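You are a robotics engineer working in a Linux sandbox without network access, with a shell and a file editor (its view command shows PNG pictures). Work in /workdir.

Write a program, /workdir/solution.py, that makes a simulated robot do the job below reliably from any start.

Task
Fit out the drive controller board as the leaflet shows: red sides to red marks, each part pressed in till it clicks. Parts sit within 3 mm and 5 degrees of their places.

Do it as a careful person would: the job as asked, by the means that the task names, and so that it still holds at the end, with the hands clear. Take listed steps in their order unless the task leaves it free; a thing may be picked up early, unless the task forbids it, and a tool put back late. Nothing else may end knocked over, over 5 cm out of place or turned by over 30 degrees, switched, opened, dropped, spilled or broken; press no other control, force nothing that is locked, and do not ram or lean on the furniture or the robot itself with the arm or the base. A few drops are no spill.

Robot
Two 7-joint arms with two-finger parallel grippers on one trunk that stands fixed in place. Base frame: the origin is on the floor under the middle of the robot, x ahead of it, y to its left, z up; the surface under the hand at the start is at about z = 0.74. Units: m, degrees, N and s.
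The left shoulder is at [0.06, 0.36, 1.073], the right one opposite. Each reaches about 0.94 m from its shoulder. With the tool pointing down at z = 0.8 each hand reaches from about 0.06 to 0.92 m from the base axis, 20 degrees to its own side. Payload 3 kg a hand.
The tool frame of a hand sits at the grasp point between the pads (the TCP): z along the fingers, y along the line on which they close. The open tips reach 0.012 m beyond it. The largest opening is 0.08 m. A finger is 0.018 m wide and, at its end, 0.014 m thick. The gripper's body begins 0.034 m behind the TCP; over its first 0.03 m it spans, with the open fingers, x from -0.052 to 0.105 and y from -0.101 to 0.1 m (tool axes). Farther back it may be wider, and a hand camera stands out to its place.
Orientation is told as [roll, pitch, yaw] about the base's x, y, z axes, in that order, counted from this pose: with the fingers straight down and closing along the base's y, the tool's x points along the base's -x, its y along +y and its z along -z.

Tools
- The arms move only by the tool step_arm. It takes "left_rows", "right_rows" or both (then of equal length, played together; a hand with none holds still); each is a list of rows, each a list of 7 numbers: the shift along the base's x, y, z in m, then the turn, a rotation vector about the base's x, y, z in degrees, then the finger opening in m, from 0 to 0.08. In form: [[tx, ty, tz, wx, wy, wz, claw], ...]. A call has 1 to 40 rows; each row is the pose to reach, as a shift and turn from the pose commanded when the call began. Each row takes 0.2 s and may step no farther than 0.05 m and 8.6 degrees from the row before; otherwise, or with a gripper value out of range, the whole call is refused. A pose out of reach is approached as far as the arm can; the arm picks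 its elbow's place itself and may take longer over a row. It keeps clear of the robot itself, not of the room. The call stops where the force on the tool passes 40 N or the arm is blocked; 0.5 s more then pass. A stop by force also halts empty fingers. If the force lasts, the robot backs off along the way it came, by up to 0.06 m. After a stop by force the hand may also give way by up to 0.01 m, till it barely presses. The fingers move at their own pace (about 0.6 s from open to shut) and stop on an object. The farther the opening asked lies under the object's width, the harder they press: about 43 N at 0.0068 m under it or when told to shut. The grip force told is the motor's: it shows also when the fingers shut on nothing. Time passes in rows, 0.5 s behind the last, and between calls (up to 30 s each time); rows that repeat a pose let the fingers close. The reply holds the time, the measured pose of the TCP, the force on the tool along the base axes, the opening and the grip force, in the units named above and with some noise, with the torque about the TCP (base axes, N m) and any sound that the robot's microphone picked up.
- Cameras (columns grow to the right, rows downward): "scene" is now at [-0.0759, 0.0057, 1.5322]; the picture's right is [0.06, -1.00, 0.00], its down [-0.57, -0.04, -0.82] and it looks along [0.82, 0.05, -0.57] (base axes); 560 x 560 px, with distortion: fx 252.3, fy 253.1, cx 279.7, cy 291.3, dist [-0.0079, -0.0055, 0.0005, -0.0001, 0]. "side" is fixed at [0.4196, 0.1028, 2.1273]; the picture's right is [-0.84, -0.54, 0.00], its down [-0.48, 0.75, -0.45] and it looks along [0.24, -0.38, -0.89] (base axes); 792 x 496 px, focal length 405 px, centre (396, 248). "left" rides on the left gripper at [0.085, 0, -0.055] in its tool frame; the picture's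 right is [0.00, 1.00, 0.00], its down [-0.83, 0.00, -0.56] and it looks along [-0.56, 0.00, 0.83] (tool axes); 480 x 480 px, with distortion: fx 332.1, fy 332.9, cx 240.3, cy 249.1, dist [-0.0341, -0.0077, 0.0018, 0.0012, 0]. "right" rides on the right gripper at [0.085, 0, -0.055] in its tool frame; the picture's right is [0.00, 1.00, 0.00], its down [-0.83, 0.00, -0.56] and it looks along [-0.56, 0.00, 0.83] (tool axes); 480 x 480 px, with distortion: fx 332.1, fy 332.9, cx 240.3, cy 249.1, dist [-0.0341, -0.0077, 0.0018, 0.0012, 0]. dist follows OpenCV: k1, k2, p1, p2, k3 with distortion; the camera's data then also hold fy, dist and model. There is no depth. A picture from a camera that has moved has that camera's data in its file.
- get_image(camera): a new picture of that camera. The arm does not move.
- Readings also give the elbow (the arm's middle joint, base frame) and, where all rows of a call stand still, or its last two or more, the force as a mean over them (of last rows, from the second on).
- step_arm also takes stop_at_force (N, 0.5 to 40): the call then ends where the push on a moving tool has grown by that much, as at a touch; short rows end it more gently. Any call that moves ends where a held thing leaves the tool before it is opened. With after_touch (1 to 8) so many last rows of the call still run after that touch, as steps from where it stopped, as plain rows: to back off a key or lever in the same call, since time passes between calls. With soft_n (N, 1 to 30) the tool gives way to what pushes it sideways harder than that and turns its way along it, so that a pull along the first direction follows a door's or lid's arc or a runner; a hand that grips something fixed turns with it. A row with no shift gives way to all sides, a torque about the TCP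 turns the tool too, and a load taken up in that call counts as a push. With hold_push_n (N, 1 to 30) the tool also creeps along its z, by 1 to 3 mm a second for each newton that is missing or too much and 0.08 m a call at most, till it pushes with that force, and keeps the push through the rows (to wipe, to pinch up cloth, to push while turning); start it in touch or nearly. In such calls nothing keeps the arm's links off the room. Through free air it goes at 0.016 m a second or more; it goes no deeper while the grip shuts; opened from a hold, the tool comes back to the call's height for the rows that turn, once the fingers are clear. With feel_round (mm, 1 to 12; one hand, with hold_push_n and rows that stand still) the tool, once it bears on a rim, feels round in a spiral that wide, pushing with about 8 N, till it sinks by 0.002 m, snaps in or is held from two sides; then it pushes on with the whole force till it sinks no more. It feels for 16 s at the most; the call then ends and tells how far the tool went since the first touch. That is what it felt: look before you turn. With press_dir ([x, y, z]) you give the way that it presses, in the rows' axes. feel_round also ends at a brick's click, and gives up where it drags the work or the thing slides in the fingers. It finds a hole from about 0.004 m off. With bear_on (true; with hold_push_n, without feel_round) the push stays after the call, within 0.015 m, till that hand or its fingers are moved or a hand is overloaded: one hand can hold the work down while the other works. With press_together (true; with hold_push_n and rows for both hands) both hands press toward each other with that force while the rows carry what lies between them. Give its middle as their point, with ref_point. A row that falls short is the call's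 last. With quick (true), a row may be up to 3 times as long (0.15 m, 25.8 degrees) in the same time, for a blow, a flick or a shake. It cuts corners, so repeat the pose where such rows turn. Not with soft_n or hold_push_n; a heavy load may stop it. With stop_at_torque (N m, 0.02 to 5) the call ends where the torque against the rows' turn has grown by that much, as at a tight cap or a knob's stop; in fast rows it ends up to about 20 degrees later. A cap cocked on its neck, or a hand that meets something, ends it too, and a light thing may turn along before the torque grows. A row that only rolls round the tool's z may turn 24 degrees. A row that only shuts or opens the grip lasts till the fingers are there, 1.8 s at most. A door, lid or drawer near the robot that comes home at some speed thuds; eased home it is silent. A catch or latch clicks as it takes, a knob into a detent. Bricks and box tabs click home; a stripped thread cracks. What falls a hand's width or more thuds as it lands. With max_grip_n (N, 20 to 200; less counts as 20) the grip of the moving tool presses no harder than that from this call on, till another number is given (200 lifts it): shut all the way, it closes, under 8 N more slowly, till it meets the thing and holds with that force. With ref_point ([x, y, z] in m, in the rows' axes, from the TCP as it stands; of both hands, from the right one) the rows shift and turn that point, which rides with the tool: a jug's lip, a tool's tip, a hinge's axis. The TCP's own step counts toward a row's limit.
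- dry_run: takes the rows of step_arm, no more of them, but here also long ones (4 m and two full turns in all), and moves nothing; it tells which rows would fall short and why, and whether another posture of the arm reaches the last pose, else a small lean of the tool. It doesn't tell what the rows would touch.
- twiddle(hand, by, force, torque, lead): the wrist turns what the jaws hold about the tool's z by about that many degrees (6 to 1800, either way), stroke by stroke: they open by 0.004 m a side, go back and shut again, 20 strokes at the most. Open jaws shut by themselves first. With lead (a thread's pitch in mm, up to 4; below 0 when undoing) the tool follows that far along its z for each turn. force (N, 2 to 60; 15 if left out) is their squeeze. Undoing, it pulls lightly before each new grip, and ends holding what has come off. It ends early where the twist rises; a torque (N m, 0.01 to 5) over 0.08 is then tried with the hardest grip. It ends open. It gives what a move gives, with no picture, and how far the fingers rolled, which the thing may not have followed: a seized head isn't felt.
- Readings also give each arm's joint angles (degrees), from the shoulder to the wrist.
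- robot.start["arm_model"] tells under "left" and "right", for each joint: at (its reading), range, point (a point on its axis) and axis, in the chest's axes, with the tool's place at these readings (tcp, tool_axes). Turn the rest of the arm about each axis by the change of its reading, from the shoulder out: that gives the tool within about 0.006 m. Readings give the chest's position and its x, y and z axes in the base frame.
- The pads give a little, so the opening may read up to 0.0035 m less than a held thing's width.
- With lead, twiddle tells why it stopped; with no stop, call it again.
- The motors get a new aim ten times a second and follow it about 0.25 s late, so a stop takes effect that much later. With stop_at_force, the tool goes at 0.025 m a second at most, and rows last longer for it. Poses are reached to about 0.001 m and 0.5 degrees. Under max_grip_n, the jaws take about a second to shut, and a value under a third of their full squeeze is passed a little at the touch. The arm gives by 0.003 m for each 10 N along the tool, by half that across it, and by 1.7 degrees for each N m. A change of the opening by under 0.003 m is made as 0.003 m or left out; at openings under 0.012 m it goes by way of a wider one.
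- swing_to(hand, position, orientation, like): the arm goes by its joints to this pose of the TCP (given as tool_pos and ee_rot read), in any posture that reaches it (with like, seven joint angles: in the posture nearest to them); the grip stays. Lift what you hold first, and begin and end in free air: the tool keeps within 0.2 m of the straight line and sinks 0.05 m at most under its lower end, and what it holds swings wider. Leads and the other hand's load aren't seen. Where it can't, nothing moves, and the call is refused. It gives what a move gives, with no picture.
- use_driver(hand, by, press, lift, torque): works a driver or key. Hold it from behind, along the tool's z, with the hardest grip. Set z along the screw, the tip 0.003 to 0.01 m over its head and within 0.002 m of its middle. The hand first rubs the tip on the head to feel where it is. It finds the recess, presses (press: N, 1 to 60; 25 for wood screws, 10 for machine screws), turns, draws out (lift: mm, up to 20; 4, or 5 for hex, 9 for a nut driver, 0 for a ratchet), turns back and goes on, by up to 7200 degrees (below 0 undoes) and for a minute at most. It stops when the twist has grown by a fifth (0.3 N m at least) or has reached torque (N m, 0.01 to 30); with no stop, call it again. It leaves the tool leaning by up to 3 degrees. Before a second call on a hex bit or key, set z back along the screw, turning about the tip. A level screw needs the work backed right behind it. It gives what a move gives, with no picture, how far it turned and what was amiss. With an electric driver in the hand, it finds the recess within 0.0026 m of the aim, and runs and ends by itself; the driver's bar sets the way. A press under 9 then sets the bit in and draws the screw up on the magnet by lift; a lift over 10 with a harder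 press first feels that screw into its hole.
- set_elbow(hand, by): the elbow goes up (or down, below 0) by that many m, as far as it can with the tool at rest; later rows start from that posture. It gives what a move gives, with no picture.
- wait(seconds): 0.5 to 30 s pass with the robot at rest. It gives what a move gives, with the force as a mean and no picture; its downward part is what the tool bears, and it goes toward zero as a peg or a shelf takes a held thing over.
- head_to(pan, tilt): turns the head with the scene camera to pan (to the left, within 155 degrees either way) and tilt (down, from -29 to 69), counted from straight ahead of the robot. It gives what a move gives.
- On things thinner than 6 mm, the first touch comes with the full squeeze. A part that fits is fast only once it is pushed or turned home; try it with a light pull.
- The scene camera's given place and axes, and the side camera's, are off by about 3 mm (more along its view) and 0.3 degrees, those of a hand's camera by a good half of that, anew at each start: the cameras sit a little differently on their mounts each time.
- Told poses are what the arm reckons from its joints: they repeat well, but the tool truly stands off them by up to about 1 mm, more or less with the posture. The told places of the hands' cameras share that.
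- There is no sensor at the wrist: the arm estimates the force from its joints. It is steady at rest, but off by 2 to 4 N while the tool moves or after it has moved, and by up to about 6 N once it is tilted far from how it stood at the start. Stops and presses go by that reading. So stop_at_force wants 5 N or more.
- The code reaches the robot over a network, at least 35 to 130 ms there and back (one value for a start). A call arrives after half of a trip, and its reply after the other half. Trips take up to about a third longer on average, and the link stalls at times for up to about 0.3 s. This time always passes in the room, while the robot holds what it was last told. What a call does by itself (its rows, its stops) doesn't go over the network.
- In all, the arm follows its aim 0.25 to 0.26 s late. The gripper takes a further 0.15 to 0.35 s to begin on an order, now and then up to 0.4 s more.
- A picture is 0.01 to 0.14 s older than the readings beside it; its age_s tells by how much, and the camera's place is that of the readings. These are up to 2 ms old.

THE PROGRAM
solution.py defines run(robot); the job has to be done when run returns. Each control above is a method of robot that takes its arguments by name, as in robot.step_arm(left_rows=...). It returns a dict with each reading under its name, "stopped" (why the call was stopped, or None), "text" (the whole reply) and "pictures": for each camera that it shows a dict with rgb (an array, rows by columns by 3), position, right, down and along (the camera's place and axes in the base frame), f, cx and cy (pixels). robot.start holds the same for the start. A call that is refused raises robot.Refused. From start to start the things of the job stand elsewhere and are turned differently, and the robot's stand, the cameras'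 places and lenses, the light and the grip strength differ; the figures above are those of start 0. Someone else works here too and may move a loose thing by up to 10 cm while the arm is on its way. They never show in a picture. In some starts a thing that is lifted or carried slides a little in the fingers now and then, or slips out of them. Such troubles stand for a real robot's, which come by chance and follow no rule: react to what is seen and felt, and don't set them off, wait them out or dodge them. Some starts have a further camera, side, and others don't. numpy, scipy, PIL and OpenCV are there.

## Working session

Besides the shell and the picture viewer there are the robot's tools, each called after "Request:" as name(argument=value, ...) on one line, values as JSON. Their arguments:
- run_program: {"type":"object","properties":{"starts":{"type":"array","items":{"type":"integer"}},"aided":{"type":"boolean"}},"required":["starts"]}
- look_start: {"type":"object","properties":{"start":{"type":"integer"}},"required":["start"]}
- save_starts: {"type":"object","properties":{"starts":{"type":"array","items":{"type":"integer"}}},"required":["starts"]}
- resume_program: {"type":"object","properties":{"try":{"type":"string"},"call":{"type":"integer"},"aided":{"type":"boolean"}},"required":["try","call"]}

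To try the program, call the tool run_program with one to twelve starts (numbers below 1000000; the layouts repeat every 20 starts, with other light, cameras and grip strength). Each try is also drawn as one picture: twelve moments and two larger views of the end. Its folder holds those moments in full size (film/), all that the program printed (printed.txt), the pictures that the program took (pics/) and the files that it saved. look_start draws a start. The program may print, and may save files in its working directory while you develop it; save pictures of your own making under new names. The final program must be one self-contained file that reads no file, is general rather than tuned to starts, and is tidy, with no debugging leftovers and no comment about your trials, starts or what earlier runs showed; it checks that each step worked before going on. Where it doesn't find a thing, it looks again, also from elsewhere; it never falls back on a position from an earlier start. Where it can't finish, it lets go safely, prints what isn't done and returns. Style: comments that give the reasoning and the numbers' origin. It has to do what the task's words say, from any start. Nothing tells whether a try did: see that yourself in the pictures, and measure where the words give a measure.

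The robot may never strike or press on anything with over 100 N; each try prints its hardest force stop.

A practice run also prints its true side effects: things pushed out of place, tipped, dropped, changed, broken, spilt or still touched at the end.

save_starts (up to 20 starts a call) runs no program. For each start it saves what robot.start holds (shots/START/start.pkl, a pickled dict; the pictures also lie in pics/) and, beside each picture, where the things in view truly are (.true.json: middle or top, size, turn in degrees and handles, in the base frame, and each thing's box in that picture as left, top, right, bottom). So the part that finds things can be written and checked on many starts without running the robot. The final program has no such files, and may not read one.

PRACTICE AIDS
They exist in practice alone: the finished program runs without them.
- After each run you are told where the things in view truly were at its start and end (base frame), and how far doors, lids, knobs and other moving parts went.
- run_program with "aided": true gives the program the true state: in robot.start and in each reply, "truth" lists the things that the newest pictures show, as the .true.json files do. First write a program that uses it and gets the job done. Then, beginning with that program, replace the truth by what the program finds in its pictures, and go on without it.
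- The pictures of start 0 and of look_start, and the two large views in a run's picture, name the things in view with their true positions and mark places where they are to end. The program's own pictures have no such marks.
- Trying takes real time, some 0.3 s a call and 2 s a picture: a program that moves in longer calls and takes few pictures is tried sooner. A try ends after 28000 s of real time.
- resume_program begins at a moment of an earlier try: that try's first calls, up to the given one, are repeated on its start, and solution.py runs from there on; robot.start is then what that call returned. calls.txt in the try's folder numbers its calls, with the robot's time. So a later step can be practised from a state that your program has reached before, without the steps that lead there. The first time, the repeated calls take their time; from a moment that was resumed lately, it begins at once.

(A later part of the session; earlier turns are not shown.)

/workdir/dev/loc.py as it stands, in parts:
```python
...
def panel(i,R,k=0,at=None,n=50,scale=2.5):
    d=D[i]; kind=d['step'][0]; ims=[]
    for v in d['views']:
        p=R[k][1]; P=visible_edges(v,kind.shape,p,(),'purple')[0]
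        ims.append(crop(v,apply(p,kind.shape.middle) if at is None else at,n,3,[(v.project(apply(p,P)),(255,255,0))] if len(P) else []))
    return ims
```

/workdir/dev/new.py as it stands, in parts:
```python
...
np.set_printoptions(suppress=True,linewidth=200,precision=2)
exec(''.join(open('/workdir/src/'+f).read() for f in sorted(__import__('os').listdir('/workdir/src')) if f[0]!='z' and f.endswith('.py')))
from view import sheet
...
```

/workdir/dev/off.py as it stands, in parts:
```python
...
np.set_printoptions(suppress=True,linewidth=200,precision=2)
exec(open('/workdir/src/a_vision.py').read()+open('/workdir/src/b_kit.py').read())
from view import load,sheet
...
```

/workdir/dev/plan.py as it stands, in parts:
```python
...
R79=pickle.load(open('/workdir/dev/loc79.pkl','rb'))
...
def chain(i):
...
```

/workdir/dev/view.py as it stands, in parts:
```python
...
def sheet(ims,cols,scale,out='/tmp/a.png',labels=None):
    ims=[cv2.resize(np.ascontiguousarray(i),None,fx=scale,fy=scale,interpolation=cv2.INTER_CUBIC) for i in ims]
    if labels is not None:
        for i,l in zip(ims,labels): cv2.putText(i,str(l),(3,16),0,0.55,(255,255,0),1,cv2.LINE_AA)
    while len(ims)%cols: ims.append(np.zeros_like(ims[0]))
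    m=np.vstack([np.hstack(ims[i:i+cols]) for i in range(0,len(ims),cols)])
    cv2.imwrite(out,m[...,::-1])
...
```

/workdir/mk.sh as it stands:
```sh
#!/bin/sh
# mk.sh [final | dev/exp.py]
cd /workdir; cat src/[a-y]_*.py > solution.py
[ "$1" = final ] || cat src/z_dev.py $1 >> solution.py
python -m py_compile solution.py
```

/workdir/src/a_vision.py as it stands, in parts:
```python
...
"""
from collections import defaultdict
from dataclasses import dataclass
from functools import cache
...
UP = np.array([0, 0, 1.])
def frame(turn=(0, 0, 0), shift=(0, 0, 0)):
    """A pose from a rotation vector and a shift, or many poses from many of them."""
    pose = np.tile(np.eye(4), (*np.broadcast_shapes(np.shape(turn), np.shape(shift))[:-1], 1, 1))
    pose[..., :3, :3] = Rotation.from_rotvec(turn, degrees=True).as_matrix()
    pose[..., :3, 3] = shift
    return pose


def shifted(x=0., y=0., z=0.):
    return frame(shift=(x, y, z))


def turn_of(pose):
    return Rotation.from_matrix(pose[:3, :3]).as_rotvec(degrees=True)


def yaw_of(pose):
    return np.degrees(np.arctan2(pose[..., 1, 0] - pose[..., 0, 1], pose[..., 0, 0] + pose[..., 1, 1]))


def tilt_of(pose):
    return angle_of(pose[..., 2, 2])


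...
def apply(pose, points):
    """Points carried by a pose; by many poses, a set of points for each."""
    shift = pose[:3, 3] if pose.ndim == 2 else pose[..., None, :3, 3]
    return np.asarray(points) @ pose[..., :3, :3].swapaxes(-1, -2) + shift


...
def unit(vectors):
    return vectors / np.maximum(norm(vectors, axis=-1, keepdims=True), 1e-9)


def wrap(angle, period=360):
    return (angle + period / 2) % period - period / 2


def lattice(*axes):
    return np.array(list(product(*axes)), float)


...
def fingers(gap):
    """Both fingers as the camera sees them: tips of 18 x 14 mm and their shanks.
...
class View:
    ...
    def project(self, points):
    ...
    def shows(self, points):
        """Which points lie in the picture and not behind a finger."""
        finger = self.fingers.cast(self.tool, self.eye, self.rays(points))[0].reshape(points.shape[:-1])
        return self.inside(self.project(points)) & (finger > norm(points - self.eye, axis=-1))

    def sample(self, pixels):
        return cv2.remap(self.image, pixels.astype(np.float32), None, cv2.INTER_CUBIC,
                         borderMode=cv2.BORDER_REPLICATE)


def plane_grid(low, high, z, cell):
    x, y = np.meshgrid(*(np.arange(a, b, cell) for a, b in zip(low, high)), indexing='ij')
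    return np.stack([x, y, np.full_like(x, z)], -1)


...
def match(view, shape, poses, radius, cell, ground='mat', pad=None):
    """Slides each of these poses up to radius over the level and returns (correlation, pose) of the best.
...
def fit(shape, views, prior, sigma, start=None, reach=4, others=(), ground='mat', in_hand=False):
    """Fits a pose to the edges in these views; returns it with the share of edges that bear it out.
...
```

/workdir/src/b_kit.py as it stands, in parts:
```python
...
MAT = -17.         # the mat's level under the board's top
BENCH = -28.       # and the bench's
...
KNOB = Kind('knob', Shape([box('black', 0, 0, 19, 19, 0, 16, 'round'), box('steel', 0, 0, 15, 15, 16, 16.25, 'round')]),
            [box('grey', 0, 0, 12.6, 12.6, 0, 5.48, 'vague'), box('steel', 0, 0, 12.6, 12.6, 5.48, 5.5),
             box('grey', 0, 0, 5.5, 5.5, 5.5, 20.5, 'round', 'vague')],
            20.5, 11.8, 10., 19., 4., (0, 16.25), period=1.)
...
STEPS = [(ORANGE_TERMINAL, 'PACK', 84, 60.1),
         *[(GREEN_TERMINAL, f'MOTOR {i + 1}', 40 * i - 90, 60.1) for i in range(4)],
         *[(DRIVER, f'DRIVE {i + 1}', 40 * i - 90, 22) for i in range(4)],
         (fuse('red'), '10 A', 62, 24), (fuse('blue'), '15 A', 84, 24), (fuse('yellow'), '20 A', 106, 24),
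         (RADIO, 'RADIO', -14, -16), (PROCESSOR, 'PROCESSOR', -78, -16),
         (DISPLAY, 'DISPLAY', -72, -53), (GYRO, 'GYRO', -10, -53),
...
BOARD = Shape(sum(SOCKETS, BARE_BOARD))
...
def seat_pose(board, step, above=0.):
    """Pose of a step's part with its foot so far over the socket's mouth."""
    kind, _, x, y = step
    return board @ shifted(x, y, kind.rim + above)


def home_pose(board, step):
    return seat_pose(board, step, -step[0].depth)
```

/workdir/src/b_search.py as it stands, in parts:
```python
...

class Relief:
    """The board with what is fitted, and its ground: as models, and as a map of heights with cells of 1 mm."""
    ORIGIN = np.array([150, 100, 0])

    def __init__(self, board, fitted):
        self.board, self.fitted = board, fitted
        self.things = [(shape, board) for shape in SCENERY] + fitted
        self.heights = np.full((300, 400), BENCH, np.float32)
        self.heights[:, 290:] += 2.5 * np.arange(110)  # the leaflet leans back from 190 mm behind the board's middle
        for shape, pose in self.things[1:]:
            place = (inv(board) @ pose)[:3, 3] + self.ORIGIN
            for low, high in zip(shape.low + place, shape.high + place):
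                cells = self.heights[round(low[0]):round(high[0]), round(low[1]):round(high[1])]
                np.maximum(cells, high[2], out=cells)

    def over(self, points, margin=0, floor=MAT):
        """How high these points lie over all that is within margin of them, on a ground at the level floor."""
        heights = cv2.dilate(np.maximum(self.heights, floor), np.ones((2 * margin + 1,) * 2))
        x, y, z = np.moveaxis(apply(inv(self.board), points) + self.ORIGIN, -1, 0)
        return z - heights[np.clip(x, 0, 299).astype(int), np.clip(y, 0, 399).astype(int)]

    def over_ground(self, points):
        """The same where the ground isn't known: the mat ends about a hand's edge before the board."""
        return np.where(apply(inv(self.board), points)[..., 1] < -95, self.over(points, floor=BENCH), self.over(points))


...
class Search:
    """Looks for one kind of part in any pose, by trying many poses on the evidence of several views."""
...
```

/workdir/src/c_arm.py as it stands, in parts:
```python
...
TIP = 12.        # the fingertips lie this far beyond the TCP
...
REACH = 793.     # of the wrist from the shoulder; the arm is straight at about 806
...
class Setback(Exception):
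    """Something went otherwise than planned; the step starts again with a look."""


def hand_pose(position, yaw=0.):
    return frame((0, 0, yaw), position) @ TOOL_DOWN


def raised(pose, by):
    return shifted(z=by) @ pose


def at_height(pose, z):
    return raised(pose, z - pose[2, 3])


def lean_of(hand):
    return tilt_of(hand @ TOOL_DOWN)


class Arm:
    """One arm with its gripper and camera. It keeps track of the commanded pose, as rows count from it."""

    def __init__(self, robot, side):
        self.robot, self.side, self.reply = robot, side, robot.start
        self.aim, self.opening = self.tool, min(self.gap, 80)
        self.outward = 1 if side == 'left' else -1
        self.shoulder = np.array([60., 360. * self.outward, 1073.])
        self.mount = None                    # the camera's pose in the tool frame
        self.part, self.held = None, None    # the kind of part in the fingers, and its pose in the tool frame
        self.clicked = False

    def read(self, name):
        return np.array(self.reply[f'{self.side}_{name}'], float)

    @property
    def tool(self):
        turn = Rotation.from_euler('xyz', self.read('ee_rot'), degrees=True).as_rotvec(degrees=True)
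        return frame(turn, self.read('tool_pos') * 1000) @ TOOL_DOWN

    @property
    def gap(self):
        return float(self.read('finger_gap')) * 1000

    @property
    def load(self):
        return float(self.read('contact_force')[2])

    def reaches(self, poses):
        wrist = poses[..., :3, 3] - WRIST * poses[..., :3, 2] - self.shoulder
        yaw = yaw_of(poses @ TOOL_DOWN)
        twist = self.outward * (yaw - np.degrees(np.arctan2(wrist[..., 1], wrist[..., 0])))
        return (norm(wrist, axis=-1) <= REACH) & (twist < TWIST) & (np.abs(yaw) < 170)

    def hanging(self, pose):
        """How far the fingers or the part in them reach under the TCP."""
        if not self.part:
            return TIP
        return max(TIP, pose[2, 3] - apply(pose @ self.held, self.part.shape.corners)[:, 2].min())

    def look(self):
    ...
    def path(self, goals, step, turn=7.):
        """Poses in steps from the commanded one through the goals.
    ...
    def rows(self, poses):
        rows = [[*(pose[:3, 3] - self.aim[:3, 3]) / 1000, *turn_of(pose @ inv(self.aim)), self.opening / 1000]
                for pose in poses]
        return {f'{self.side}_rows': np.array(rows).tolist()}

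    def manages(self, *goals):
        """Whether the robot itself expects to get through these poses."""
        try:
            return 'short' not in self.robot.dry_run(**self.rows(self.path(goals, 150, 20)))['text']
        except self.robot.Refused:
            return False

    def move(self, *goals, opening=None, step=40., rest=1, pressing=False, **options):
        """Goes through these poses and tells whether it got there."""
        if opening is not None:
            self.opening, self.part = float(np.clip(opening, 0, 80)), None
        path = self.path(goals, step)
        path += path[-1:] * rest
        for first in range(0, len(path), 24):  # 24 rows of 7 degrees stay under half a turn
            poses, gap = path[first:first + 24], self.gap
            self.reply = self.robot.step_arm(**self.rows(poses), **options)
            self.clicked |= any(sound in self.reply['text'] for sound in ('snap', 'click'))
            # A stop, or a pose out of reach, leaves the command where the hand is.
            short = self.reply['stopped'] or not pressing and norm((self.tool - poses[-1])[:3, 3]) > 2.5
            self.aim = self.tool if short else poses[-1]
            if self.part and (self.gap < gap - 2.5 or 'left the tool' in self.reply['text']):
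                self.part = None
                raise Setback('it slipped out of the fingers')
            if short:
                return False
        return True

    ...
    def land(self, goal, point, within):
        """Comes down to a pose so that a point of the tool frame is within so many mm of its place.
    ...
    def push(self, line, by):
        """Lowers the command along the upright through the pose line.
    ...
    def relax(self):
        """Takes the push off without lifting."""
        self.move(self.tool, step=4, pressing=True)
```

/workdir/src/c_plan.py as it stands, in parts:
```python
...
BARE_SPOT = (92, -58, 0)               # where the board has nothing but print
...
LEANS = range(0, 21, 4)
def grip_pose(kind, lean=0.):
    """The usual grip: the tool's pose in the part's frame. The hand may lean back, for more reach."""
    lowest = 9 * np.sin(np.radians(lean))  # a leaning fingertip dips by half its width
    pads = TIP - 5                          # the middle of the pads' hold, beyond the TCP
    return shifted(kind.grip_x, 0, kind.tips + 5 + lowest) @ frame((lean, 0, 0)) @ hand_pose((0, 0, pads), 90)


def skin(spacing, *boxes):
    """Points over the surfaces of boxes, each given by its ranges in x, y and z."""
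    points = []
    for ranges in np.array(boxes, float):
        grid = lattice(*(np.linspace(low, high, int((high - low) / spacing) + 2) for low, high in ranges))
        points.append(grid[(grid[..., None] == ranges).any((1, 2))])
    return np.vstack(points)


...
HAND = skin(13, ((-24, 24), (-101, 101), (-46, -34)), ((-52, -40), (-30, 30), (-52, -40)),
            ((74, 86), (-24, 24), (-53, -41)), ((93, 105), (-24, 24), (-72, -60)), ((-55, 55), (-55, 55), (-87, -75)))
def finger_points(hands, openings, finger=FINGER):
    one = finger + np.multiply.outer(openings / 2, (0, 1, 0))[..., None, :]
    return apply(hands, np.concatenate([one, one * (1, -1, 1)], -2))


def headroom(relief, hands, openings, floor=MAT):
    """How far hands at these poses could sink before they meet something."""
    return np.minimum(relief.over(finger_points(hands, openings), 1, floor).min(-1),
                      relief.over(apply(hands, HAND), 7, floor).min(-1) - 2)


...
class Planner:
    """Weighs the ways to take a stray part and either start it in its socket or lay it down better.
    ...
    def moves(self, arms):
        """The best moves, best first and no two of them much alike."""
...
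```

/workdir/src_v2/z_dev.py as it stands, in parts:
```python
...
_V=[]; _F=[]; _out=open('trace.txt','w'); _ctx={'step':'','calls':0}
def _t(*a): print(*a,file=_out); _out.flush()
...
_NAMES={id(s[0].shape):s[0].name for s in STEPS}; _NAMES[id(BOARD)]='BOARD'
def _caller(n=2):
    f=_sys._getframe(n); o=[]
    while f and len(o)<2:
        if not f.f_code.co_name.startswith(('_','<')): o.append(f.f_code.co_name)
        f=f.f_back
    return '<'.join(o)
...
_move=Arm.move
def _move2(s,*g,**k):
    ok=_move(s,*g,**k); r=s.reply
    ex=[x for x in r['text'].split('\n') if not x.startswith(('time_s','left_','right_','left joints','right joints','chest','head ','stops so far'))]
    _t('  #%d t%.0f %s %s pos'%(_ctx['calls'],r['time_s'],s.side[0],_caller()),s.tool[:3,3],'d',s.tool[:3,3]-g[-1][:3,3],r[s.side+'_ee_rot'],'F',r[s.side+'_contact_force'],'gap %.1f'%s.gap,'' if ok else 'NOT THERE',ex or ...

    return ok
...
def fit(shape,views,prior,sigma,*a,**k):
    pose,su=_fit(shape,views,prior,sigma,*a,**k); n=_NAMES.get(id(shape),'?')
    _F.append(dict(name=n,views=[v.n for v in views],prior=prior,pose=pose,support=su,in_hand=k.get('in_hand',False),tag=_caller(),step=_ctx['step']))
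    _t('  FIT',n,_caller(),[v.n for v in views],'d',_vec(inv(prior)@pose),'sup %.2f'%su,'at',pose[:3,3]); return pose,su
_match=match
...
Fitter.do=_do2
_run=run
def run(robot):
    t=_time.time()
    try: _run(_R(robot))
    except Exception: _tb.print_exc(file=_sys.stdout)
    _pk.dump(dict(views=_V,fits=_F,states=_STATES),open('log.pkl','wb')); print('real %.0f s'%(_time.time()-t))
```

```bash
cd /workdir; cp -r src src_v3
python - <<'E'
import re
arm=open('src/c_arm.py').read(); plan=open('src/c_plan.py').read()
# gripper models move to the arm's section
a=plan.index('def skin('); b=plan.index('def headroom(')
models=plan[a:b]; plan=plan[:a]+plan[b:]
arm=arm.replace('class Arm:\n',models+'class Arm:\n')
arm=arm.replace('''    """Something went otherwise than planned; the step starts again with a look."""
''','''    """Something went otherwise than planned; the step goes on with a new look."""

    def __init__(self, reason, place=None):
        super().__init__(reason)
        self.place = place  # where to look for the part, if that has changed
''')
arm=arm.replace('''        """How far the fingers or the part in them reach under the TCP."""
        if not self.part:
            return TIP
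        return max(TIP, pose[2, 3] - apply(pose @ self.held, self.part.shape.corners)[:, 2].min())
''','''        """How far the hand or the part in it reach under the TCP."""
        points = [finger_points(pose, np.array(self.opening)), apply(pose, HAND)]
        if self.part:
            points.append(apply(pose @ self.held, self.part.shape.corners))
        return pose[2, 3] - np.vstack(points)[:, 2].min()
''')
arm=arm.replace('''            self.reply = self.robot.step_arm(**self.rows(poses), **options)
''','''            try:
                self.reply = self.robot.step_arm(**self.rows(poses), **options)
            except self.robot.Refused as refusal:
                raise Setback(f'a move was refused: {refusal}') from refusal
''')
arm=arm.replace("raise Setback('it slipped out of the fingers')","raise Setback('the part slipped out of the fingers', self.tool[:3, 3])")
open('src/c_arm.py','w').write(arm); open('src/c_plan.py','w').write(plan)
E
cat > src/d_job.py <<'E'


# ------------------------------------------------------------------ the job

BENCH_HEIGHT = 740.                         # as the task gives it
BOARD_SIGMA = (.15, .15, 1, 3, 3, .6)       # how far the board may lie from where it was last seen
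# Offsets for one try after another at a socket. A try is good to about 0.4 mm, which is also about the play.
NUDGES = ((0, 0), (0, 0), (0, .7), (0, -.7), (.7, 0), (-.7, 0), (0, 0), (.6, .6), (-.6, -.6), (.6, -.6), (-.6, .6),
          (0, 1.4), (0, -1.4), (1.4, 0), (-1.4, 0))


class Unfinished(Exception):
    """The job can't be taken any further."""


class Fitter:
    def __init__(self, robot):
        self.arms = [Arm(robot, side) for side in ('right', 'left')]
        self.active = None
        self.board, self.board_known = None, False
        self.done = []
        self.spots = []         # (view, point, likeness by kind) of things seen beside the board
        self.stations = [(side * 215, ahead, 0) for ahead in (50, -60) for side in (1, -1)]
        self.last_seen = None   # where the present step's part is, once it has been touched
        self.tried = []         # moves that were tried on it
        self.may_press = True
        self.random = np.random.default_rng(0)

    # ---- moving about

    def level(self, height):
        """The z that lies so far over the board."""
        return height + (BENCH_HEIGHT - BENCH if self.board is None else self.board[2, 3])

    def clearance(self):
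        """Height over the board that just clears all that stands on it or on the mat."""
        tops = [kind.rim - kind.depth + kind.shape.bounds[1, 2] for kind, *_ in self.done]
        return max([KNOB.rim, *tops]) + 6

    def use(self, arm):
        """Only one hand works over the mat at a time; the other waits at its own side."""
        if arm is not self.active:
            for other in self.arms:
                if other is not arm:
                    self.park(other)
            self.active = arm

    def nearer_arm(self, point):
        return min(self.arms, key=lambda arm: norm(arm.shoulder[:2] - point[:2]))

    def park(self, arm):
        self.travel(arm, hand_pose((500, 360 * arm.outward, self.level(200))))

    def travel(self, arm, goal, **options):
        """Rises clear of everything, goes across and comes down. A leaning hand gets room for its wrist."""
        hanging = max(arm.hanging(pose) + max(0, lean_of(pose) - 20) for pose in (arm.aim, *arm.path([goal], 1000)))
        z = max(self.level(self.clearance() + hanging), min(arm.aim[2, 3], goal[2, 3]))
        way = [at_height(pose, z) for pose in (arm.aim, goal) if pose[2, 3] < z - 1]
        return arm.move(*way, goal, **options)

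    def look_at(self, arm, point, height, yaw=0.):
        """A picture with this point near its middle, taken with the TCP so far over the board."""
        self.use(arm)
        back = .75 * (height + 55) - 85  # the camera sits 55 mm over the TCP and 85 mm behind it
        goal = frame((0, 0, yaw), (*point[:2], self.level(height))) @ hand_pose((-back, 0, 0))
        out = (goal[:3, 3] - arm.shoulder)[:2]
        goal[:2, 3] = arm.shoulder[:2] + out * min(1, REACH / norm(out))
        self.travel(arm, goal, opening=None if arm.holds else 80)
        return arm.look()

    # ---- the board and the cameras

    def fitted(self):
        return [(step[0].shape, home_pose(self.board, step)) for step in self.done]

    def find_board(self):
        """Looks over the bench, first straight ahead, for the board in any turn; once known, it stays level."""
        fresh = self.board is None
        last = shifted(z=self.level(0)) if fresh else self.board
        turns, sigma = (range(0, 360, 8), (1, 1, 5, 10, 10, 10)) if fresh else (range(-32, 33, 8), (.1, .1, 5, 10, 10, .5))
        for x, y, height in ((680, -40, 230), (680, -240, 230), (680, 200, 230), (480, 0, 260)):
            view = self.look_at(self.nearer_arm((x, y)), (x, y), height)
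            guess = shifted(x - last[0, 3], y - last[1, 3]) @ last
            pose = match(view, BOARD, [guess @ frame((0, 0, yaw)) for yaw in turns], 190, 3.5)[1]
            pose = match(view, BOARD, [pose @ frame((0, 0, yaw)) for yaw in range(-6, 7, 2)], 12, 2)[1]
            others = [(step[0].shape, home_pose(pose, step)) for step in self.done]
            pose, support = fit(BOARD, [view], pose, sigma, reach=6, others=others)
            if support > .6:
                self.board, self.board_known = pose, True
                return
        raise Setback('the board is not to be seen')

    def track_board(self, views, *others):
        """Follows the small shifts that pushing gives the loose board; tells whether it was seen."""
        start = match(views[-1], BOARD, [self.board], 6, 1.2)[1]
        board, support = max((fit(BOARD, views, self.board, BOARD_SIGMA, each, 5, [*self.fitted(), *others])
                              for each in (self.board, start)), key=lambda find: find[1])
        if support > .5:
            self.board = board
        return support > .5

    def feel_board(self, arm):
        """Touches the bare board with shut fingers and returns the point touched."""
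        spot = apply(self.board, BARE_SPOT)
        self.travel(arm, hand_pose(spot + (0, 0, TIP + 12)), opening=0)
        arm.move(hand_pose(spot + (0, 0, TIP - 10)), step=4, stop_at_force=6)
        if not arm.reply['stopped']:
            raise Setback('the board was not felt')
        arm.push(arm.aim, 2)
        touched = apply(arm.tool, (0, 0, TIP))
        arm.move(raised(arm.tool, 30))
        return touched

    def calibrate(self, arm):
        """Finds where the camera really sits on the hand, as its told place is some mm off.

        The board has to come out the same from all sides, and at the height where it is felt.
        """
        self.board_known = False
        views, poses = [], []
        for yaw in (0, -80, 80):
            view = self.look_at(arm, self.board[:3, 3], 115, yaw)
            pose = match(view, BOARD, [self.board], 14, 1.5)[1]
            pose, support = fit(BOARD, [view], pose, (1, 1, 5, 10, 10, 10), reach=8)
            if support < .6 or norm(pose[:2, 3] - self.board[:2, 3]) > 14:
                raise Setback('the board has moved')
            views.append(view)
            poses.append(pose)
        touched = self.feel_board(arm)
        marks = lattice((-60, 60), (-50, 50), (0,))

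        def misfit(x):
            """In units of what each is good to: the pictures, the touch, and the mount as the task tells it."""
            change, board = frame(x[:3], x[3:6]), poses[0] @ frame(x[6:9], x[9:])
            seen = [apply(view.camera @ change @ inv(view.camera) @ pose, marks) for view, pose in zip(views, poses)]
            return np.r_[(np.array(seen) - apply(board, marks)).ravel() / .4,
                         apply(inv(board), touched)[2] / .1, x[:6] / (.3, .3, .3, 3, 3, 4)]

        solution = least_squares(misfit, np.zeros(12))
        if np.abs(solution.fun).max() > 3:
            raise Setback('the pictures of the board disagree')
        arm.mount = arm.mount @ frame(solution.x[:3], solution.x[3:6])
        self.board, self.board_known = poses[0] @ frame(solution.x[6:9], solution.x[9:]), True
        return True

    # ---- finding parts that stand upright beside the board

    def survey(self, point):
        """Takes a picture about this point and notes where something small stands out off the board."""
        view = self.look_at(self.nearer_arm(point), point, 130)
        points = plane_grid(view.eye[:2] - (20, 220), view.eye[:2] + (340, 220), self.level(MAT + 12), 1.5)
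        seen = cv2.GaussianBlur(view.sample(view.project(points)), (0, 0), 1)
        around = cv2.medianBlur(np.clip(seen / 1.5 + 128, 0, 255).astype(np.uint8), 37)  # wider than any part
        strange = cv2.GaussianBlur(norm(seen - (around - 128.) * 1.5, axis=2), (0, 0), 3)
        strange[~view.shows(points) | self.over_board(points)] = 0
        self.spots = [entry for entry in self.spots if not view.shows(entry[1][None])[0]]
        for _ in range(30):
            if strange.max() > 12:
                spot = points[np.unravel_index(strange.argmax(), strange.shape)]
                strange[norm(points - spot, axis=2) < 22] = 0
                self.spots.append((view, spot, {}))

    def over_board(self, points):
        return (np.abs(apply(inv(self.board), points))[..., :2] < (125, 83)).all(-1)

    def recognise(self, kind, entry):
        """How much what stands at a noted spot looks like such a part: (correlation, pose)."""
        view, spot, known = entry
        if kind not in known:
            place = (*spot[:2], self.level(MAT + kind.raised))
            poses = [frame((0, 0, yaw), place) for yaw in np.arange(0, kind.period, 20)]
            score, pose = match(view, kind.shape, poses, 22, 1.4, pad=kind.pad)
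            if score > .55:
                poses = [pose @ frame((0, 0, yaw)) for yaw in (-10, -5, 0, 5, 10)]
                score, pose = match(view, kind.shape, poses, 4, 1, pad=kind.pad)
            known[kind] = 0 if self.over_board(pose[:3, 3]) else score, pose
        return known[kind]

    def sightings(self, kind):
        """Yields places where such a part was seen, looking about further as they run out."""
        for looks in range(len(self.stations) + 1):
            if looks:
                self.stations.append(self.stations.pop(0))
                self.survey(apply(self.board, self.stations[-1]))
            for entry in sorted(self.spots, key=lambda entry: -self.recognise(kind, entry)[0]):
                score, pose = self.recognise(kind, entry)
                # A middling likeness may be a bit of another part, such as a relay's red mark.
                rivals = (self.recognise(other, entry) for other, *_ in STEPS)
                if score > .85 or score > .75 and all(its <= score or norm((at - pose)[:2, 3]) > 15 for its, at in rivals):
                    for each in self.spots:
                        if norm((self.recognise(kind, each)[1] - pose)[:2, 3]) < 6:
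                            each[2][kind] = 0, pose
                    yield pose

    # ---- finding a part that got loose

    def search(self, kind, point, height, reach):
        """Looks at a point from three sides; returns the merit and pose of the likeliest find, and the views."""
        views = [self.look_at(self.nearer_arm(point), point, height, yaw) for yaw in (-70, 70, 0)]
        self.track_board(views)
        finds = Search(kind, views, Relief(self.board, self.fitted()), self.random).run(point, reach)

        def likelihood(find):
            """Others of its kind may stand about, but those are upright beside the board."""
            merit, pose = find
            stray = tilt_of(pose) > 10 or self.over_board(pose[:3, 3])
            return merit + .5 * (stray and merit > FOUND) - norm(pose[:2, 3] - point[:2]) / 1000

        return *max(finds, key=likelihood, default=(0, None)), views

    def locate(self, kind):
        """Searches where the part was last seen, then all over the mat and before it. Returns its pose and views."""
        places = apply(self.board, lattice((-230, -80, 80, 230), (80, -50, -170), (0,)))
        places = sorted(places, key=lambda place: norm(place - self.last_seen))
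        for point in (self.last_seen, *places, *(places + self.random.normal(0, 30, (len(places), 3)))):
            merit, pose, views = self.search(kind, point, 95, 110)
            if merit > FOUND - .15:
                middle = apply(pose, kind.shape.middle)
                if merit < FOUND + .15 or norm((middle - point)[:2]) > 40:
                    merit, pose, views = self.search(kind, middle, 70, 20)
            if merit > FOUND:
                self.last_seen = apply(pose, kind.shape.middle)
                return self.squared(kind, pose), views
        raise Unfinished(f'no {kind.name} is to be found')

    def squared(self, kind, pose):
        """Of the poses that look alike, the handiest: a round part is turned so that a level grip fits it."""
        if kind is KNOB:
            line = np.cross(UP, pose[:3, 2]) if 20 < tilt_of(pose) < 160 else self.board[:3, 0]
            return pose @ frame((0, 0, np.degrees(np.arctan2(line @ pose[:3, 1], line @ pose[:3, 0]))))
        return pose

    # ---- picking up and letting go

    def plan_grip(self, step, pose):
        """The arm, and the usual grip with the least lean, that reach both the part and its socket."""
        near = self.nearer_arm(pose[:3, 3])
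        for lean, arm in product(LEANS, (near, *self.arms)):
            grip = grip_pose(step[0], lean)
            if arm.reaches(pose @ grip) and arm.reaches(seat_pose(self.board, step) @ grip):
                return arm, grip
        raise Setback('no hand reaches both the part and its socket', pose[:3, 3])

    def reach_for(self, arm, goal, opening):
        """Lowers the open fingers about a part, along their pads."""
        self.last_seen = goal[:3, 3]
        self.travel(arm, shifted(*26 * unit(UP - goal[:3, 1] * goal[2, 1])) @ goal, opening=opening, rest=2)
        arm.move(goal, step=5, stop_at_force=10)
        if norm((arm.tool - goal)[:3, 3]) > 2.5:
            raise Setback('the fingers did not get to the part')

    def close_on(self, arm, kind, pose, grip, width):
        """Grips the part at pose and lifts it out of whatever it stands in."""
        opening = arm.opening
        arm.grip(0)
        if not width - 3 < arm.gap < width + 2.5:  # the pads give by up to 3 mm
            arm.grip(opening)
            raise Setback('the grip missed')
        # The pads square the part and draw it to their middle; only its lean and place along them remain.
        off = inv(arm.tool) @ pose @ grip
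        arm.part, arm.held = kind, frame((0, turn_of(off)[1], 0), (off[0, 3], 0, off[2, 3])) @ inv(grip)
        arm.move(raised(arm.aim, 14), step=7, rest=0)

    def pick(self, step):
        """Picks up a part that stands upright beside the board."""
        kind = step[0]
        for pose in self.sightings(kind):
            off = yaw_of(pose) - yaw_of(self.board)
            pose = pose @ frame((0, 0, wrap(off, kind.period) - off))
            arm, grip = self.plan_grip(step, pose)
            self.use(arm)
            # It is looked for again from right above, as someone may have moved it since.
            self.travel(arm, raised(pose @ grip, 55), opening=max(kind.width + 24, 50))
            above = arm.look()
            turns = (0,) if kind is KNOB else range(-8, 9, 4)
            score, prior = match(above, kind.shape, [pose @ frame((0, 0, yaw)) for yaw in turns], 14, .7, pad=kind.pad)
            pads = [(kind.pad, prior)] if kind.pad else []
            sigma = (2 if kind.pad else .2, .2, .01 if kind is KNOB else 5, 3, 3, .4)  # in foam it may lean a little
            pose, support = fit(kind.shape, [above], prior, sigma, others=pads)
            if score > .65 and support > .45:
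                self.reach_for(arm, frame((0, 0, yaw_of(pose)), pose[:3, 3]) @ grip, kind.width + 8)
                pose = fit(kind.shape, [above, arm.look()], prior, sigma, pose, 3, pads)[0]
                return self.close_on(arm, kind, pose, grip, kind.width)
        raise Setback(f'no {kind.name} stands beside the board', self.board[:3, 3])

    def retrieve(self, step, pose, views):
        """Picks up a part that lies anyhow. If that grip doesn't suit its socket, it is laid down better."""
        kind, relief = step[0], Relief(self.board, self.fitted())
        failed = [move.take for move in self.tried if move.part[2, :3] @ pose[2, :3] > .85]  # it lay alike then
        for move in islice(Planner(step, pose, relief, views, failed).moves(self.arms), 20):
            if move.arm.manages(raised(move.take, 60), move.take, raised(move.take, 40), move.leave):
                break
        else:
            raise Setback('there is no way to grip the part')
        arm = move.arm
        self.tried.append(move)
        self.use(arm)
        self.reach_for(arm, move.take, move.opening)
        pose = fit(kind.shape, [arm.look()], move.part, (2, 2, .01 if kind is KNOB else 2, .7, .7, .5), reach=3,
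                   others=[(BOARD, self.board), *relief.fitted])[0]
        self.close_on(arm, kind, pose, move.grip, move.width)
        if not move.final:
            self.lay_down(arm, move.leave, 10)

    def lay_down(self, arm, goal, doubt):
        """Lowers what is held till it touches, which is expected within doubt of the goal, and lets go."""
        self.use(arm)
        self.travel(arm, raised(goal, doubt))
        arm.move(raised(goal, -2), step=2, stop_at_force=6)
        self.release(arm, 7)

    def release(self, arm, by):
        self.last_seen = apply(arm.tool, (0, 0, TIP))
        arm.grip(arm.gap + by)
        arm.move(raised(arm.aim, 30), step=8, rest=0)

    # ---- setting in

    def measure(self, arm):
        """Measures the board and the held part in one picture; tells whether the board is where it was."""
        view, shape = arm.look(), arm.part.shape
        self.board_known = self.track_board([view], (shape, view.tool @ arm.held))
        # It turns most easily about the line of closing, and may have slid down further than a fit reaches.
        sigma = (*.5 + np.abs(arm.held[1, :3]), .5, .4, 1)
        finds = [fit(shape, [view], shifted(*-slide * view.tool[2, :3]) @ arm.held, sigma, reach=3, ground='board',
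                     others=[(BOARD, self.board), (view.fingers, view.tool)], in_hand=True) for slide in (0, 1.5, 3, 4.5)]
        arm.held = max(finds, key=lambda find: find[1] + .12 * (find is finds[0]))[0]
        return self.board_known

    def drive(self, arm, step, held, gentle, firm, room):
        """Pushes the part down bit by bit, till the click or for room mm; tells whether it is in its socket.

        While it may be standing on the rim the force stays gentle.
        """
        kind, line, idle, borne_at = step[0], arm.aim, arm.load, np.inf

        def depth():
            return -(inv(seat_pose(self.board, step)) @ arm.tool @ held)[2, 3]

        arm.push(line, 7.5)
        while not (arm.clicked or arm.reply['stopped'] or depth() > min(room, kind.depth + 2)
                   or arm.load - idle > (gentle if depth() < kind.lead / 2 else firm)):
            if arm.load - idle > 4:
                borne_at = min(borne_at, depth())
            arm.push(line, 4)
        arm.relax()
        # On the rim, pads and board give by about 1 mm.
        return arm.clicked or depth() > min(kind.lead + 1, 3, borne_at + 1.8)

    def insert(self, arm, step):
        """Starts the held part in its socket, pushes as far as the grip allows and lets go."""
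        kind, pushed = step[0], None
        self.travel(arm, seat_pose(self.board, step, self.clearance() - kind.rim) @ inv(arm.held), rest=0)
        for attempt, nudge in enumerate(NUDGES):
            arm.move(seat_pose(self.board, step, 5) @ inv(arm.held), step=5, stop_at_force=8)
            if arm.reply['stopped'] and not attempt:
                raise Setback('something lies on the socket')
            if not self.measure(arm):
                if not attempt:
                    raise Setback('the board has moved')
                arm.move(pushed, step=2)  # the light board came up with the part, so that was in after all
                break
            arm.land(seat_pose(self.board, step, 1.5) @ shifted(*nudge) @ inv(arm.held), arm.held[:3, 3], .25)
            if self.drive(arm, step, arm.held, min(12 + 4 * attempt, 24), 30, kind.room - .8):
                break
            pushed = arm.aim
        else:
            raise Setback('the part does not go in')
        self.release(arm, 4.5)
        self.may_press = True

    def press(self, step):
        """Presses a started part home with the shut fingertips, at most till the robot's own stop at 40 N."""
        kind, home = step[0], home_pose(self.board, step)
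        arm, grip = self.plan_grip(step, home)
        grip = shifted(kind.press_at[0] - kind.grip_x, 0, kind.press_at[1] - kind.tips) @ grip
        self.use(arm)
        self.travel(arm, raised(home @ grip, kind.depth + 9), opening=0, rest=3)
        arm.land(raised(home @ grip, kind.depth + 1), (0, 0, TIP), .6)
        self.may_press = self.drive(arm, step, inv(grip), 15, 45, np.inf)
        arm.move(raised(home @ grip, 20), step=8, rest=0)

    def stands_in(self, step, pose):
        """Whether a part at this pose stands square in the step's socket, or at least on its mouth."""
        off = inv(seat_pose(self.board, step)) @ pose
        return (norm(off[:2, 3]) < 2 and off[2, 3] < .5 and tilt_of(off) < 10
                and abs(wrap(yaw_of(off), step[0].period)) < 5)

    def examine(self, step, *heights):
        """Looks whether the step's part stands in its socket, at one of these heights over its home."""
        shape = step[0].shape
        view = self.look_at(self.active, seat_pose(self.board, step)[:3, 3], 70)
        self.board_known = self.track_board([view], (shape, home_pose(self.board, step)))
        pose, support = max((fit(shape, [view], raised(home_pose(self.board, step), height), (1, 2, 2, 1, 1, .1), reach=5,
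                                 others=[(BOARD, self.board)], ground='board') for height in heights),
                            key=lambda find: find[1])
        if support < .45 or not self.stands_in(step, pose):
            raise Setback('the part is not in its socket')

    # ---- the steps

    def clicked(self):
        return any(arm.clicked for arm in self.arms)

    def advance(self, step):
        """Brings the step's part on from wherever it is; tells whether it has clicked and is seen to be home."""
        kind = step[0]
        if self.last_seen is None:
            self.pick(step)
        else:
            pose, views = self.locate(kind)
            if not (self.stands_in(step, pose) and (self.may_press or self.clicked())):
                for arm in self.arms:
                    arm.clicked = False
                self.retrieve(step, pose, views)
                if not self.active.part:
                    return False
            elif self.clicked():
                return True
        if self.active.part:
            self.insert(self.active, step)
            if not self.clicked():
                self.examine(step, *np.linspace(0, kind.depth - kind.lead, 4))
        if not self.clicked():
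            self.press(step)
        if not self.clicked():
            raise Setback('the part does not click')
        self.examine(step, 0)
        return True

    def recover(self):
        """Draws the hand back, makes sure of the board and lays down what is still between the fingers."""
        if self.active:
            self.active.move(raised(self.active.aim, 30), step=8, rest=2)
        if not self.board_known:
            self.find_board()
        self.empty_hands()

    def empty_hands(self):
        for arm in self.arms:
            if arm.holds:
                goal = frame(turn_of(arm.aim), apply(self.board, BARE_SPOT))
                self.lay_down(arm, raised(goal, arm.hanging(goal)), 40)

    def persist(self, task, subject, rounds):
        """Goes on with a task till it tells that it is done, through all setbacks."""
        trouble = reason = None
        for _ in range(rounds):
            try:
                if trouble or not self.board_known:
                    self.recover()
                trouble = None
                if task(subject):
                    return
            except Setback as setback:
                trouble = reason = setback
                if setback.place is not None:
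                    self.last_seen = setback.place
        raise Unfinished(reason or 'the part could not be turned upright')

    def do(self, step):
        self.last_seen, self.tried, self.may_press = None, [], True
        for arm in self.arms:
            arm.clicked = False
        self.persist(self.advance, step, 20)
        self.done.append(step)

    def leave(self):
        with suppress(Setback):
            self.empty_hands()
        for arm in self.arms:
            with suppress(Setback):
                self.park(arm)


def run(robot):
    fitter = Fitter(robot)
    try:
        for arm in fitter.arms[::-1]:
            fitter.persist(fitter.calibrate, arm, 4)
        for step in STEPS:
            fitter.do(step)
    except Unfinished as reason:
        print(f'Stopped, as {reason}. Not fitted:', ', '.join(step[1] for step in STEPS[len(fitter.done):]))
    fitter.leave()
E
python - <<'E'
p='/workdir/src/'
s=open(p+'a_vision.py').read()
s=s.replace("from collections import defaultdict\n","from contextlib import suppress\n"); open(p+'a_vision.py','w').write(s)
s=open(p+'c_arm.py').read()
s=s.replace('''    @property
    def load(self):''','''    @property
    def holds(self):
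        return self.opening == 0 and self.gap > 1

    @property
    def load(self):'''); open(p+'c_arm.py','w').write(s)
s=open(p+'b_search.py').read()
s=s.replace('''class Relief:''','''FOUND = .75  # a find's merit: about 1 for a part, and under this for look-alikes


class Relief:''',1); open(p+'b_search.py','w').write(s)
E
grep -n "defaultdict" src/*.py; grep -h "feel_board" runs/010_start6/trace.txt | cut -c1-200; for r in runs/010_* runs/008_*; do grep -h "FIT BOARD" $r/trace.txt | awk -F'at \\[' '{print $2}' | tr -d ']' | awk -v r=$r 'NR==1{a=$1;b=$2;c=$3} NR>7{d=sqrt(($1-x)^2+($2-y)^2); if(d>m)m=d} {x=$1;y=$2} END{print r,a,b,c,"->",x,y,"maxjump",m}'; done
```

```text
  #11 t28 l travel<feel_board pos [ 641.8 -141.4  790.7] d [-0.16  0.08  0.19] [-0.1, -0.2, 0.0] F [0.0, 0.4, 0.1] gap 0.0  
  #12 t30 l feel_board<calibrate pos [ 641.6 -141.1  780.2] d [-0.36  0.38 11.69] [0.0, -0.2, 0.0] F [-0.3, 1.3, 0.5] gap 0.0 NOT THERE ["stopped in row 5 (left hand): the force on the tool changed by
  #13 t31 l push<feel_board pos [ 641.6 -141.2  780.2] d [ 0.  -0.1  2. ] [-0.1, -0.2, 0.0] F [-1.6, 2.4, 4.0] gap 0.0  
  #14 t32 l feel_board<calibrate pos [ 642.3 -141.6  810.5] d [ 0.7 -0.4  0.3] [-0.1, -0.3, 0.0] F [-0.1, 0.4, 0.8] gap 0.0  
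  #22 t53 r travel<feel_board pos [ 640.  -139.6  792.4] d [-0.4   0.38  0.2 ] [0.0, -0.2, -0.1] F [0.5, -0.6, -2.2] gap 0.0  
  #23 t54 r feel_board<calibrate pos [ 640.3 -139.6  779.6] d [-0.1   0.38  9.4 ] [0.0, -0.2, 0.0] F [1.1, -0.4, 0.0] gap 0.0 NOT THERE ["stopped in row 6 (right hand): the force on the tool changed b
  #24 t56 r push<feel_board pos [ 640.4 -139.6  779.6] d [0.1 0.  2. ] [0.0, -0.2, 0.0] F [-0.6, -1.2, 4.3] gap 0.0  
  #25 t57 r feel_board<calibrate pos [ 640.1 -139.9  809.2] d [-0.3 -0.3 -0.4] [0.0, -0.2, 0.0] F [0.7, -0.9, -0.2] gap 0.0  
runs/010_start10 692.33 -68.59 767.49 -> 690.15 -65.69 maxjump 12.0247
runs/010_start11 691.06 -57.32 767.17 -> 685.79 -53.83 maxjump 2.43403
runs/010_start12 695.86 -49.44 769.72 -> 694.53 -49.75 maxjump 1.46014
runs/010_start13 690.65 -55.06 768.28 -> 692.12 -55.05 maxjump 1.45055
runs/010_start14 692.37 -57.52 767.64 -> 682.7 -52.91 maxjump 3.57279
runs/010_start15 692.81 -58.07 769.76 -> 690.3 -52.8 maxjump 2.79428
runs/010_start17 696.25 -54.78 766.8 -> 692.82 -55.58 maxjump 3.44397
runs/010_start5 690.93 -57.35 770.47 -> 693.77 -56.77 maxjump 
runs/010_start6 694.1 -49.57 766.98 -> 694.79 -48.37 maxjump 2.06526
runs/010_start7 695.07 -54.72 764.8 -> 692.98 -54.73 maxjump 2.99313
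runs/010_start8 692.89 -52.99 768.28 -> 694.17 -54.42 maxjump 1.58051
runs/010_start9 691.57 -55.21 767.26 -> 691.01 -55.34 maxjump 
runs/008_start1 695. -59.21 768.85 -> 695.8 -60.75 maxjump 0.834865
runs/008_start2 688.43 -52.9 768.69 -> 693.31 -55.46 maxjump 4.49829
runs/008_start3 692.16 -57.72 769.43 -> 690.65 -54.65 maxjump 2.09468
runs/008_start4 697.66 -64.99 766.86 -> 699.03 -64.97 maxjump 1.89589
```

```bash
cd /workdir
python - <<'E'
s=open('src/d_job.py').read()
s=s.replace("if support < .45 or not self.stands_in(step, pose):","if not (self.board_known and support > .45 and self.stands_in(step, pose)):")
open('src/d_job.py','w').write(s)
s=open('src/z_dev.py').read()
s=s.replace('''    ok=_move(s,*g,**k); r=s.reply
''','''    try: ok=_move(s,*g,**k)
    except Setback:
        _t('  #%d t%.0f %s %s SLIP pos'%(_ctx['calls'],s.reply['time_s'],s.side[0],_caller()),s.tool[:3,3],'gap %.1f'%s.gap,s.reply['stopped']); raise
    r=s.reply
''')
s=s.replace("""n=_NAMES.get(id(shape),'?')
""","""n=_NAMES.get(id(shape),'?')
    if _caller().startswith('fine'): return pose,su
""")
s=s.replace("_run=run\n","""_init=Setback.__init__
def _init2(s,reason,place=None):
    _init(s,reason,place); _t('  !SETBACK',reason); _NOTES.append('%s:%s'%(_ctx['step'],''.join(w[:4] for w in reason.split() if w not in ('the','is','to','of','part','in'))))
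Setback.__init__=_init2
_NOTES=[]; _S=[]
def _near_truth(kind,views,m):
    T=[t for v in views for t in (_V[v.n]['truth'] or []) if all(w in t['name'] for w in kind.name.split()) and 'centre' in t and 'foam' not in t['name']]
    t=min(T,key=lambda t:norm(np.array(t['centre'])*1000-m),default=None)
    return '' if t is None else 'truth off %.1f tilt %s'%(norm(np.array(t['centre'])*1000-m),t.get('tilt'))
_search=Fitter.search
def _search2(s,kind,point,height,reach):
    t=_time.time(); merit,pose,views=_search(s,kind,point,height,reach)
    _S.append(dict(step=_ctx['step'],point=point,reach=reach,merit=merit,pose=pose,views=[v.n for v in views],board=s.board,done=[STEPS.index(x) for x in s.done]))
    if pose is None: _t('  !SEARCH %d nothing'%(len(_S)-1))
    else:
        m=apply(pose,kind.shape.middle)
        _t('  !SEARCH %d reach %d merit %.2f tilt %.0f on board'%(len(_S)-1,reach,merit,tilt_of(pose)),apply(inv(s.board),m).round(),_near_truth(kind,views,m))
    return merit,pose,views
Fitter.search=_search2
_moves=Planner.moves
def _moves2(s,arms):
    for m in _moves(s,arms):
        end=m.leave@inv(m.grip); ax='xyz'[np.abs(m.grip[:3,1]).argmax()]
        _t('  !MOVE %.1f %s %s w%.1f L%.0f%s'%(m.cost,m.arm.side[0],ax,m.width,lean_of(m.take),' SOCK L%.0f'%lean_of(m.leave) if m.final else ' L%.0f>t%.0f'%(lean_of(m.leave),tilt_of(end)))); yield m
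Planner.moves=_moves2
_run=run
""")
s=s.replace("""    _pk.dump(dict(views=_V,fits=_F,states=_STATES),open('log.pkl','wb')); print('real %.0f s'%(_time.time()-t))""",
"""    _pk.dump(dict(views=_V,fits=_F,states=_STATES,searches=_S),open('log.pkl','wb')); print('real %.0f s, %d calls;'%(_time.time()-t,_ctx['calls']),' '.join(_NOTES)[:400])""")
s=s.replace("    _t('  FIT',n,","    _t('  FIT',n,")
open('src/z_dev.py','w').write(s)
E
./mk.sh && python - <<'E'
exec(open('/workdir/dev/plan.py').read())
for i in (3,62,31,40): print(chain(i))
ims=[]
for i in (3,62,31,40): ims+=panel(i,R79[i],n=55)
sheet(ims,6,.8)
E
```

```text
3 MOTOR 3 t50 (1s): NONE
62 10 A t87 (1s): NONE
31 PROCESSOR t177 (1s): 5.5 r y w16 L7 L5>t175 | 4.1 r y w18 L0 L0>t180 | 4.1 r y w18 L0 L0>t175 | 4.1 r y w18 L0 L0>t180 | 4.1 r y w18 L0 L0>t180 | 4.1 r y w18 L0 L0>t180 | 4.1 r y w18 L0 L0>t175
40 10 A t91 (1s): 3.1 r x w5 L51 SOCK L40
```

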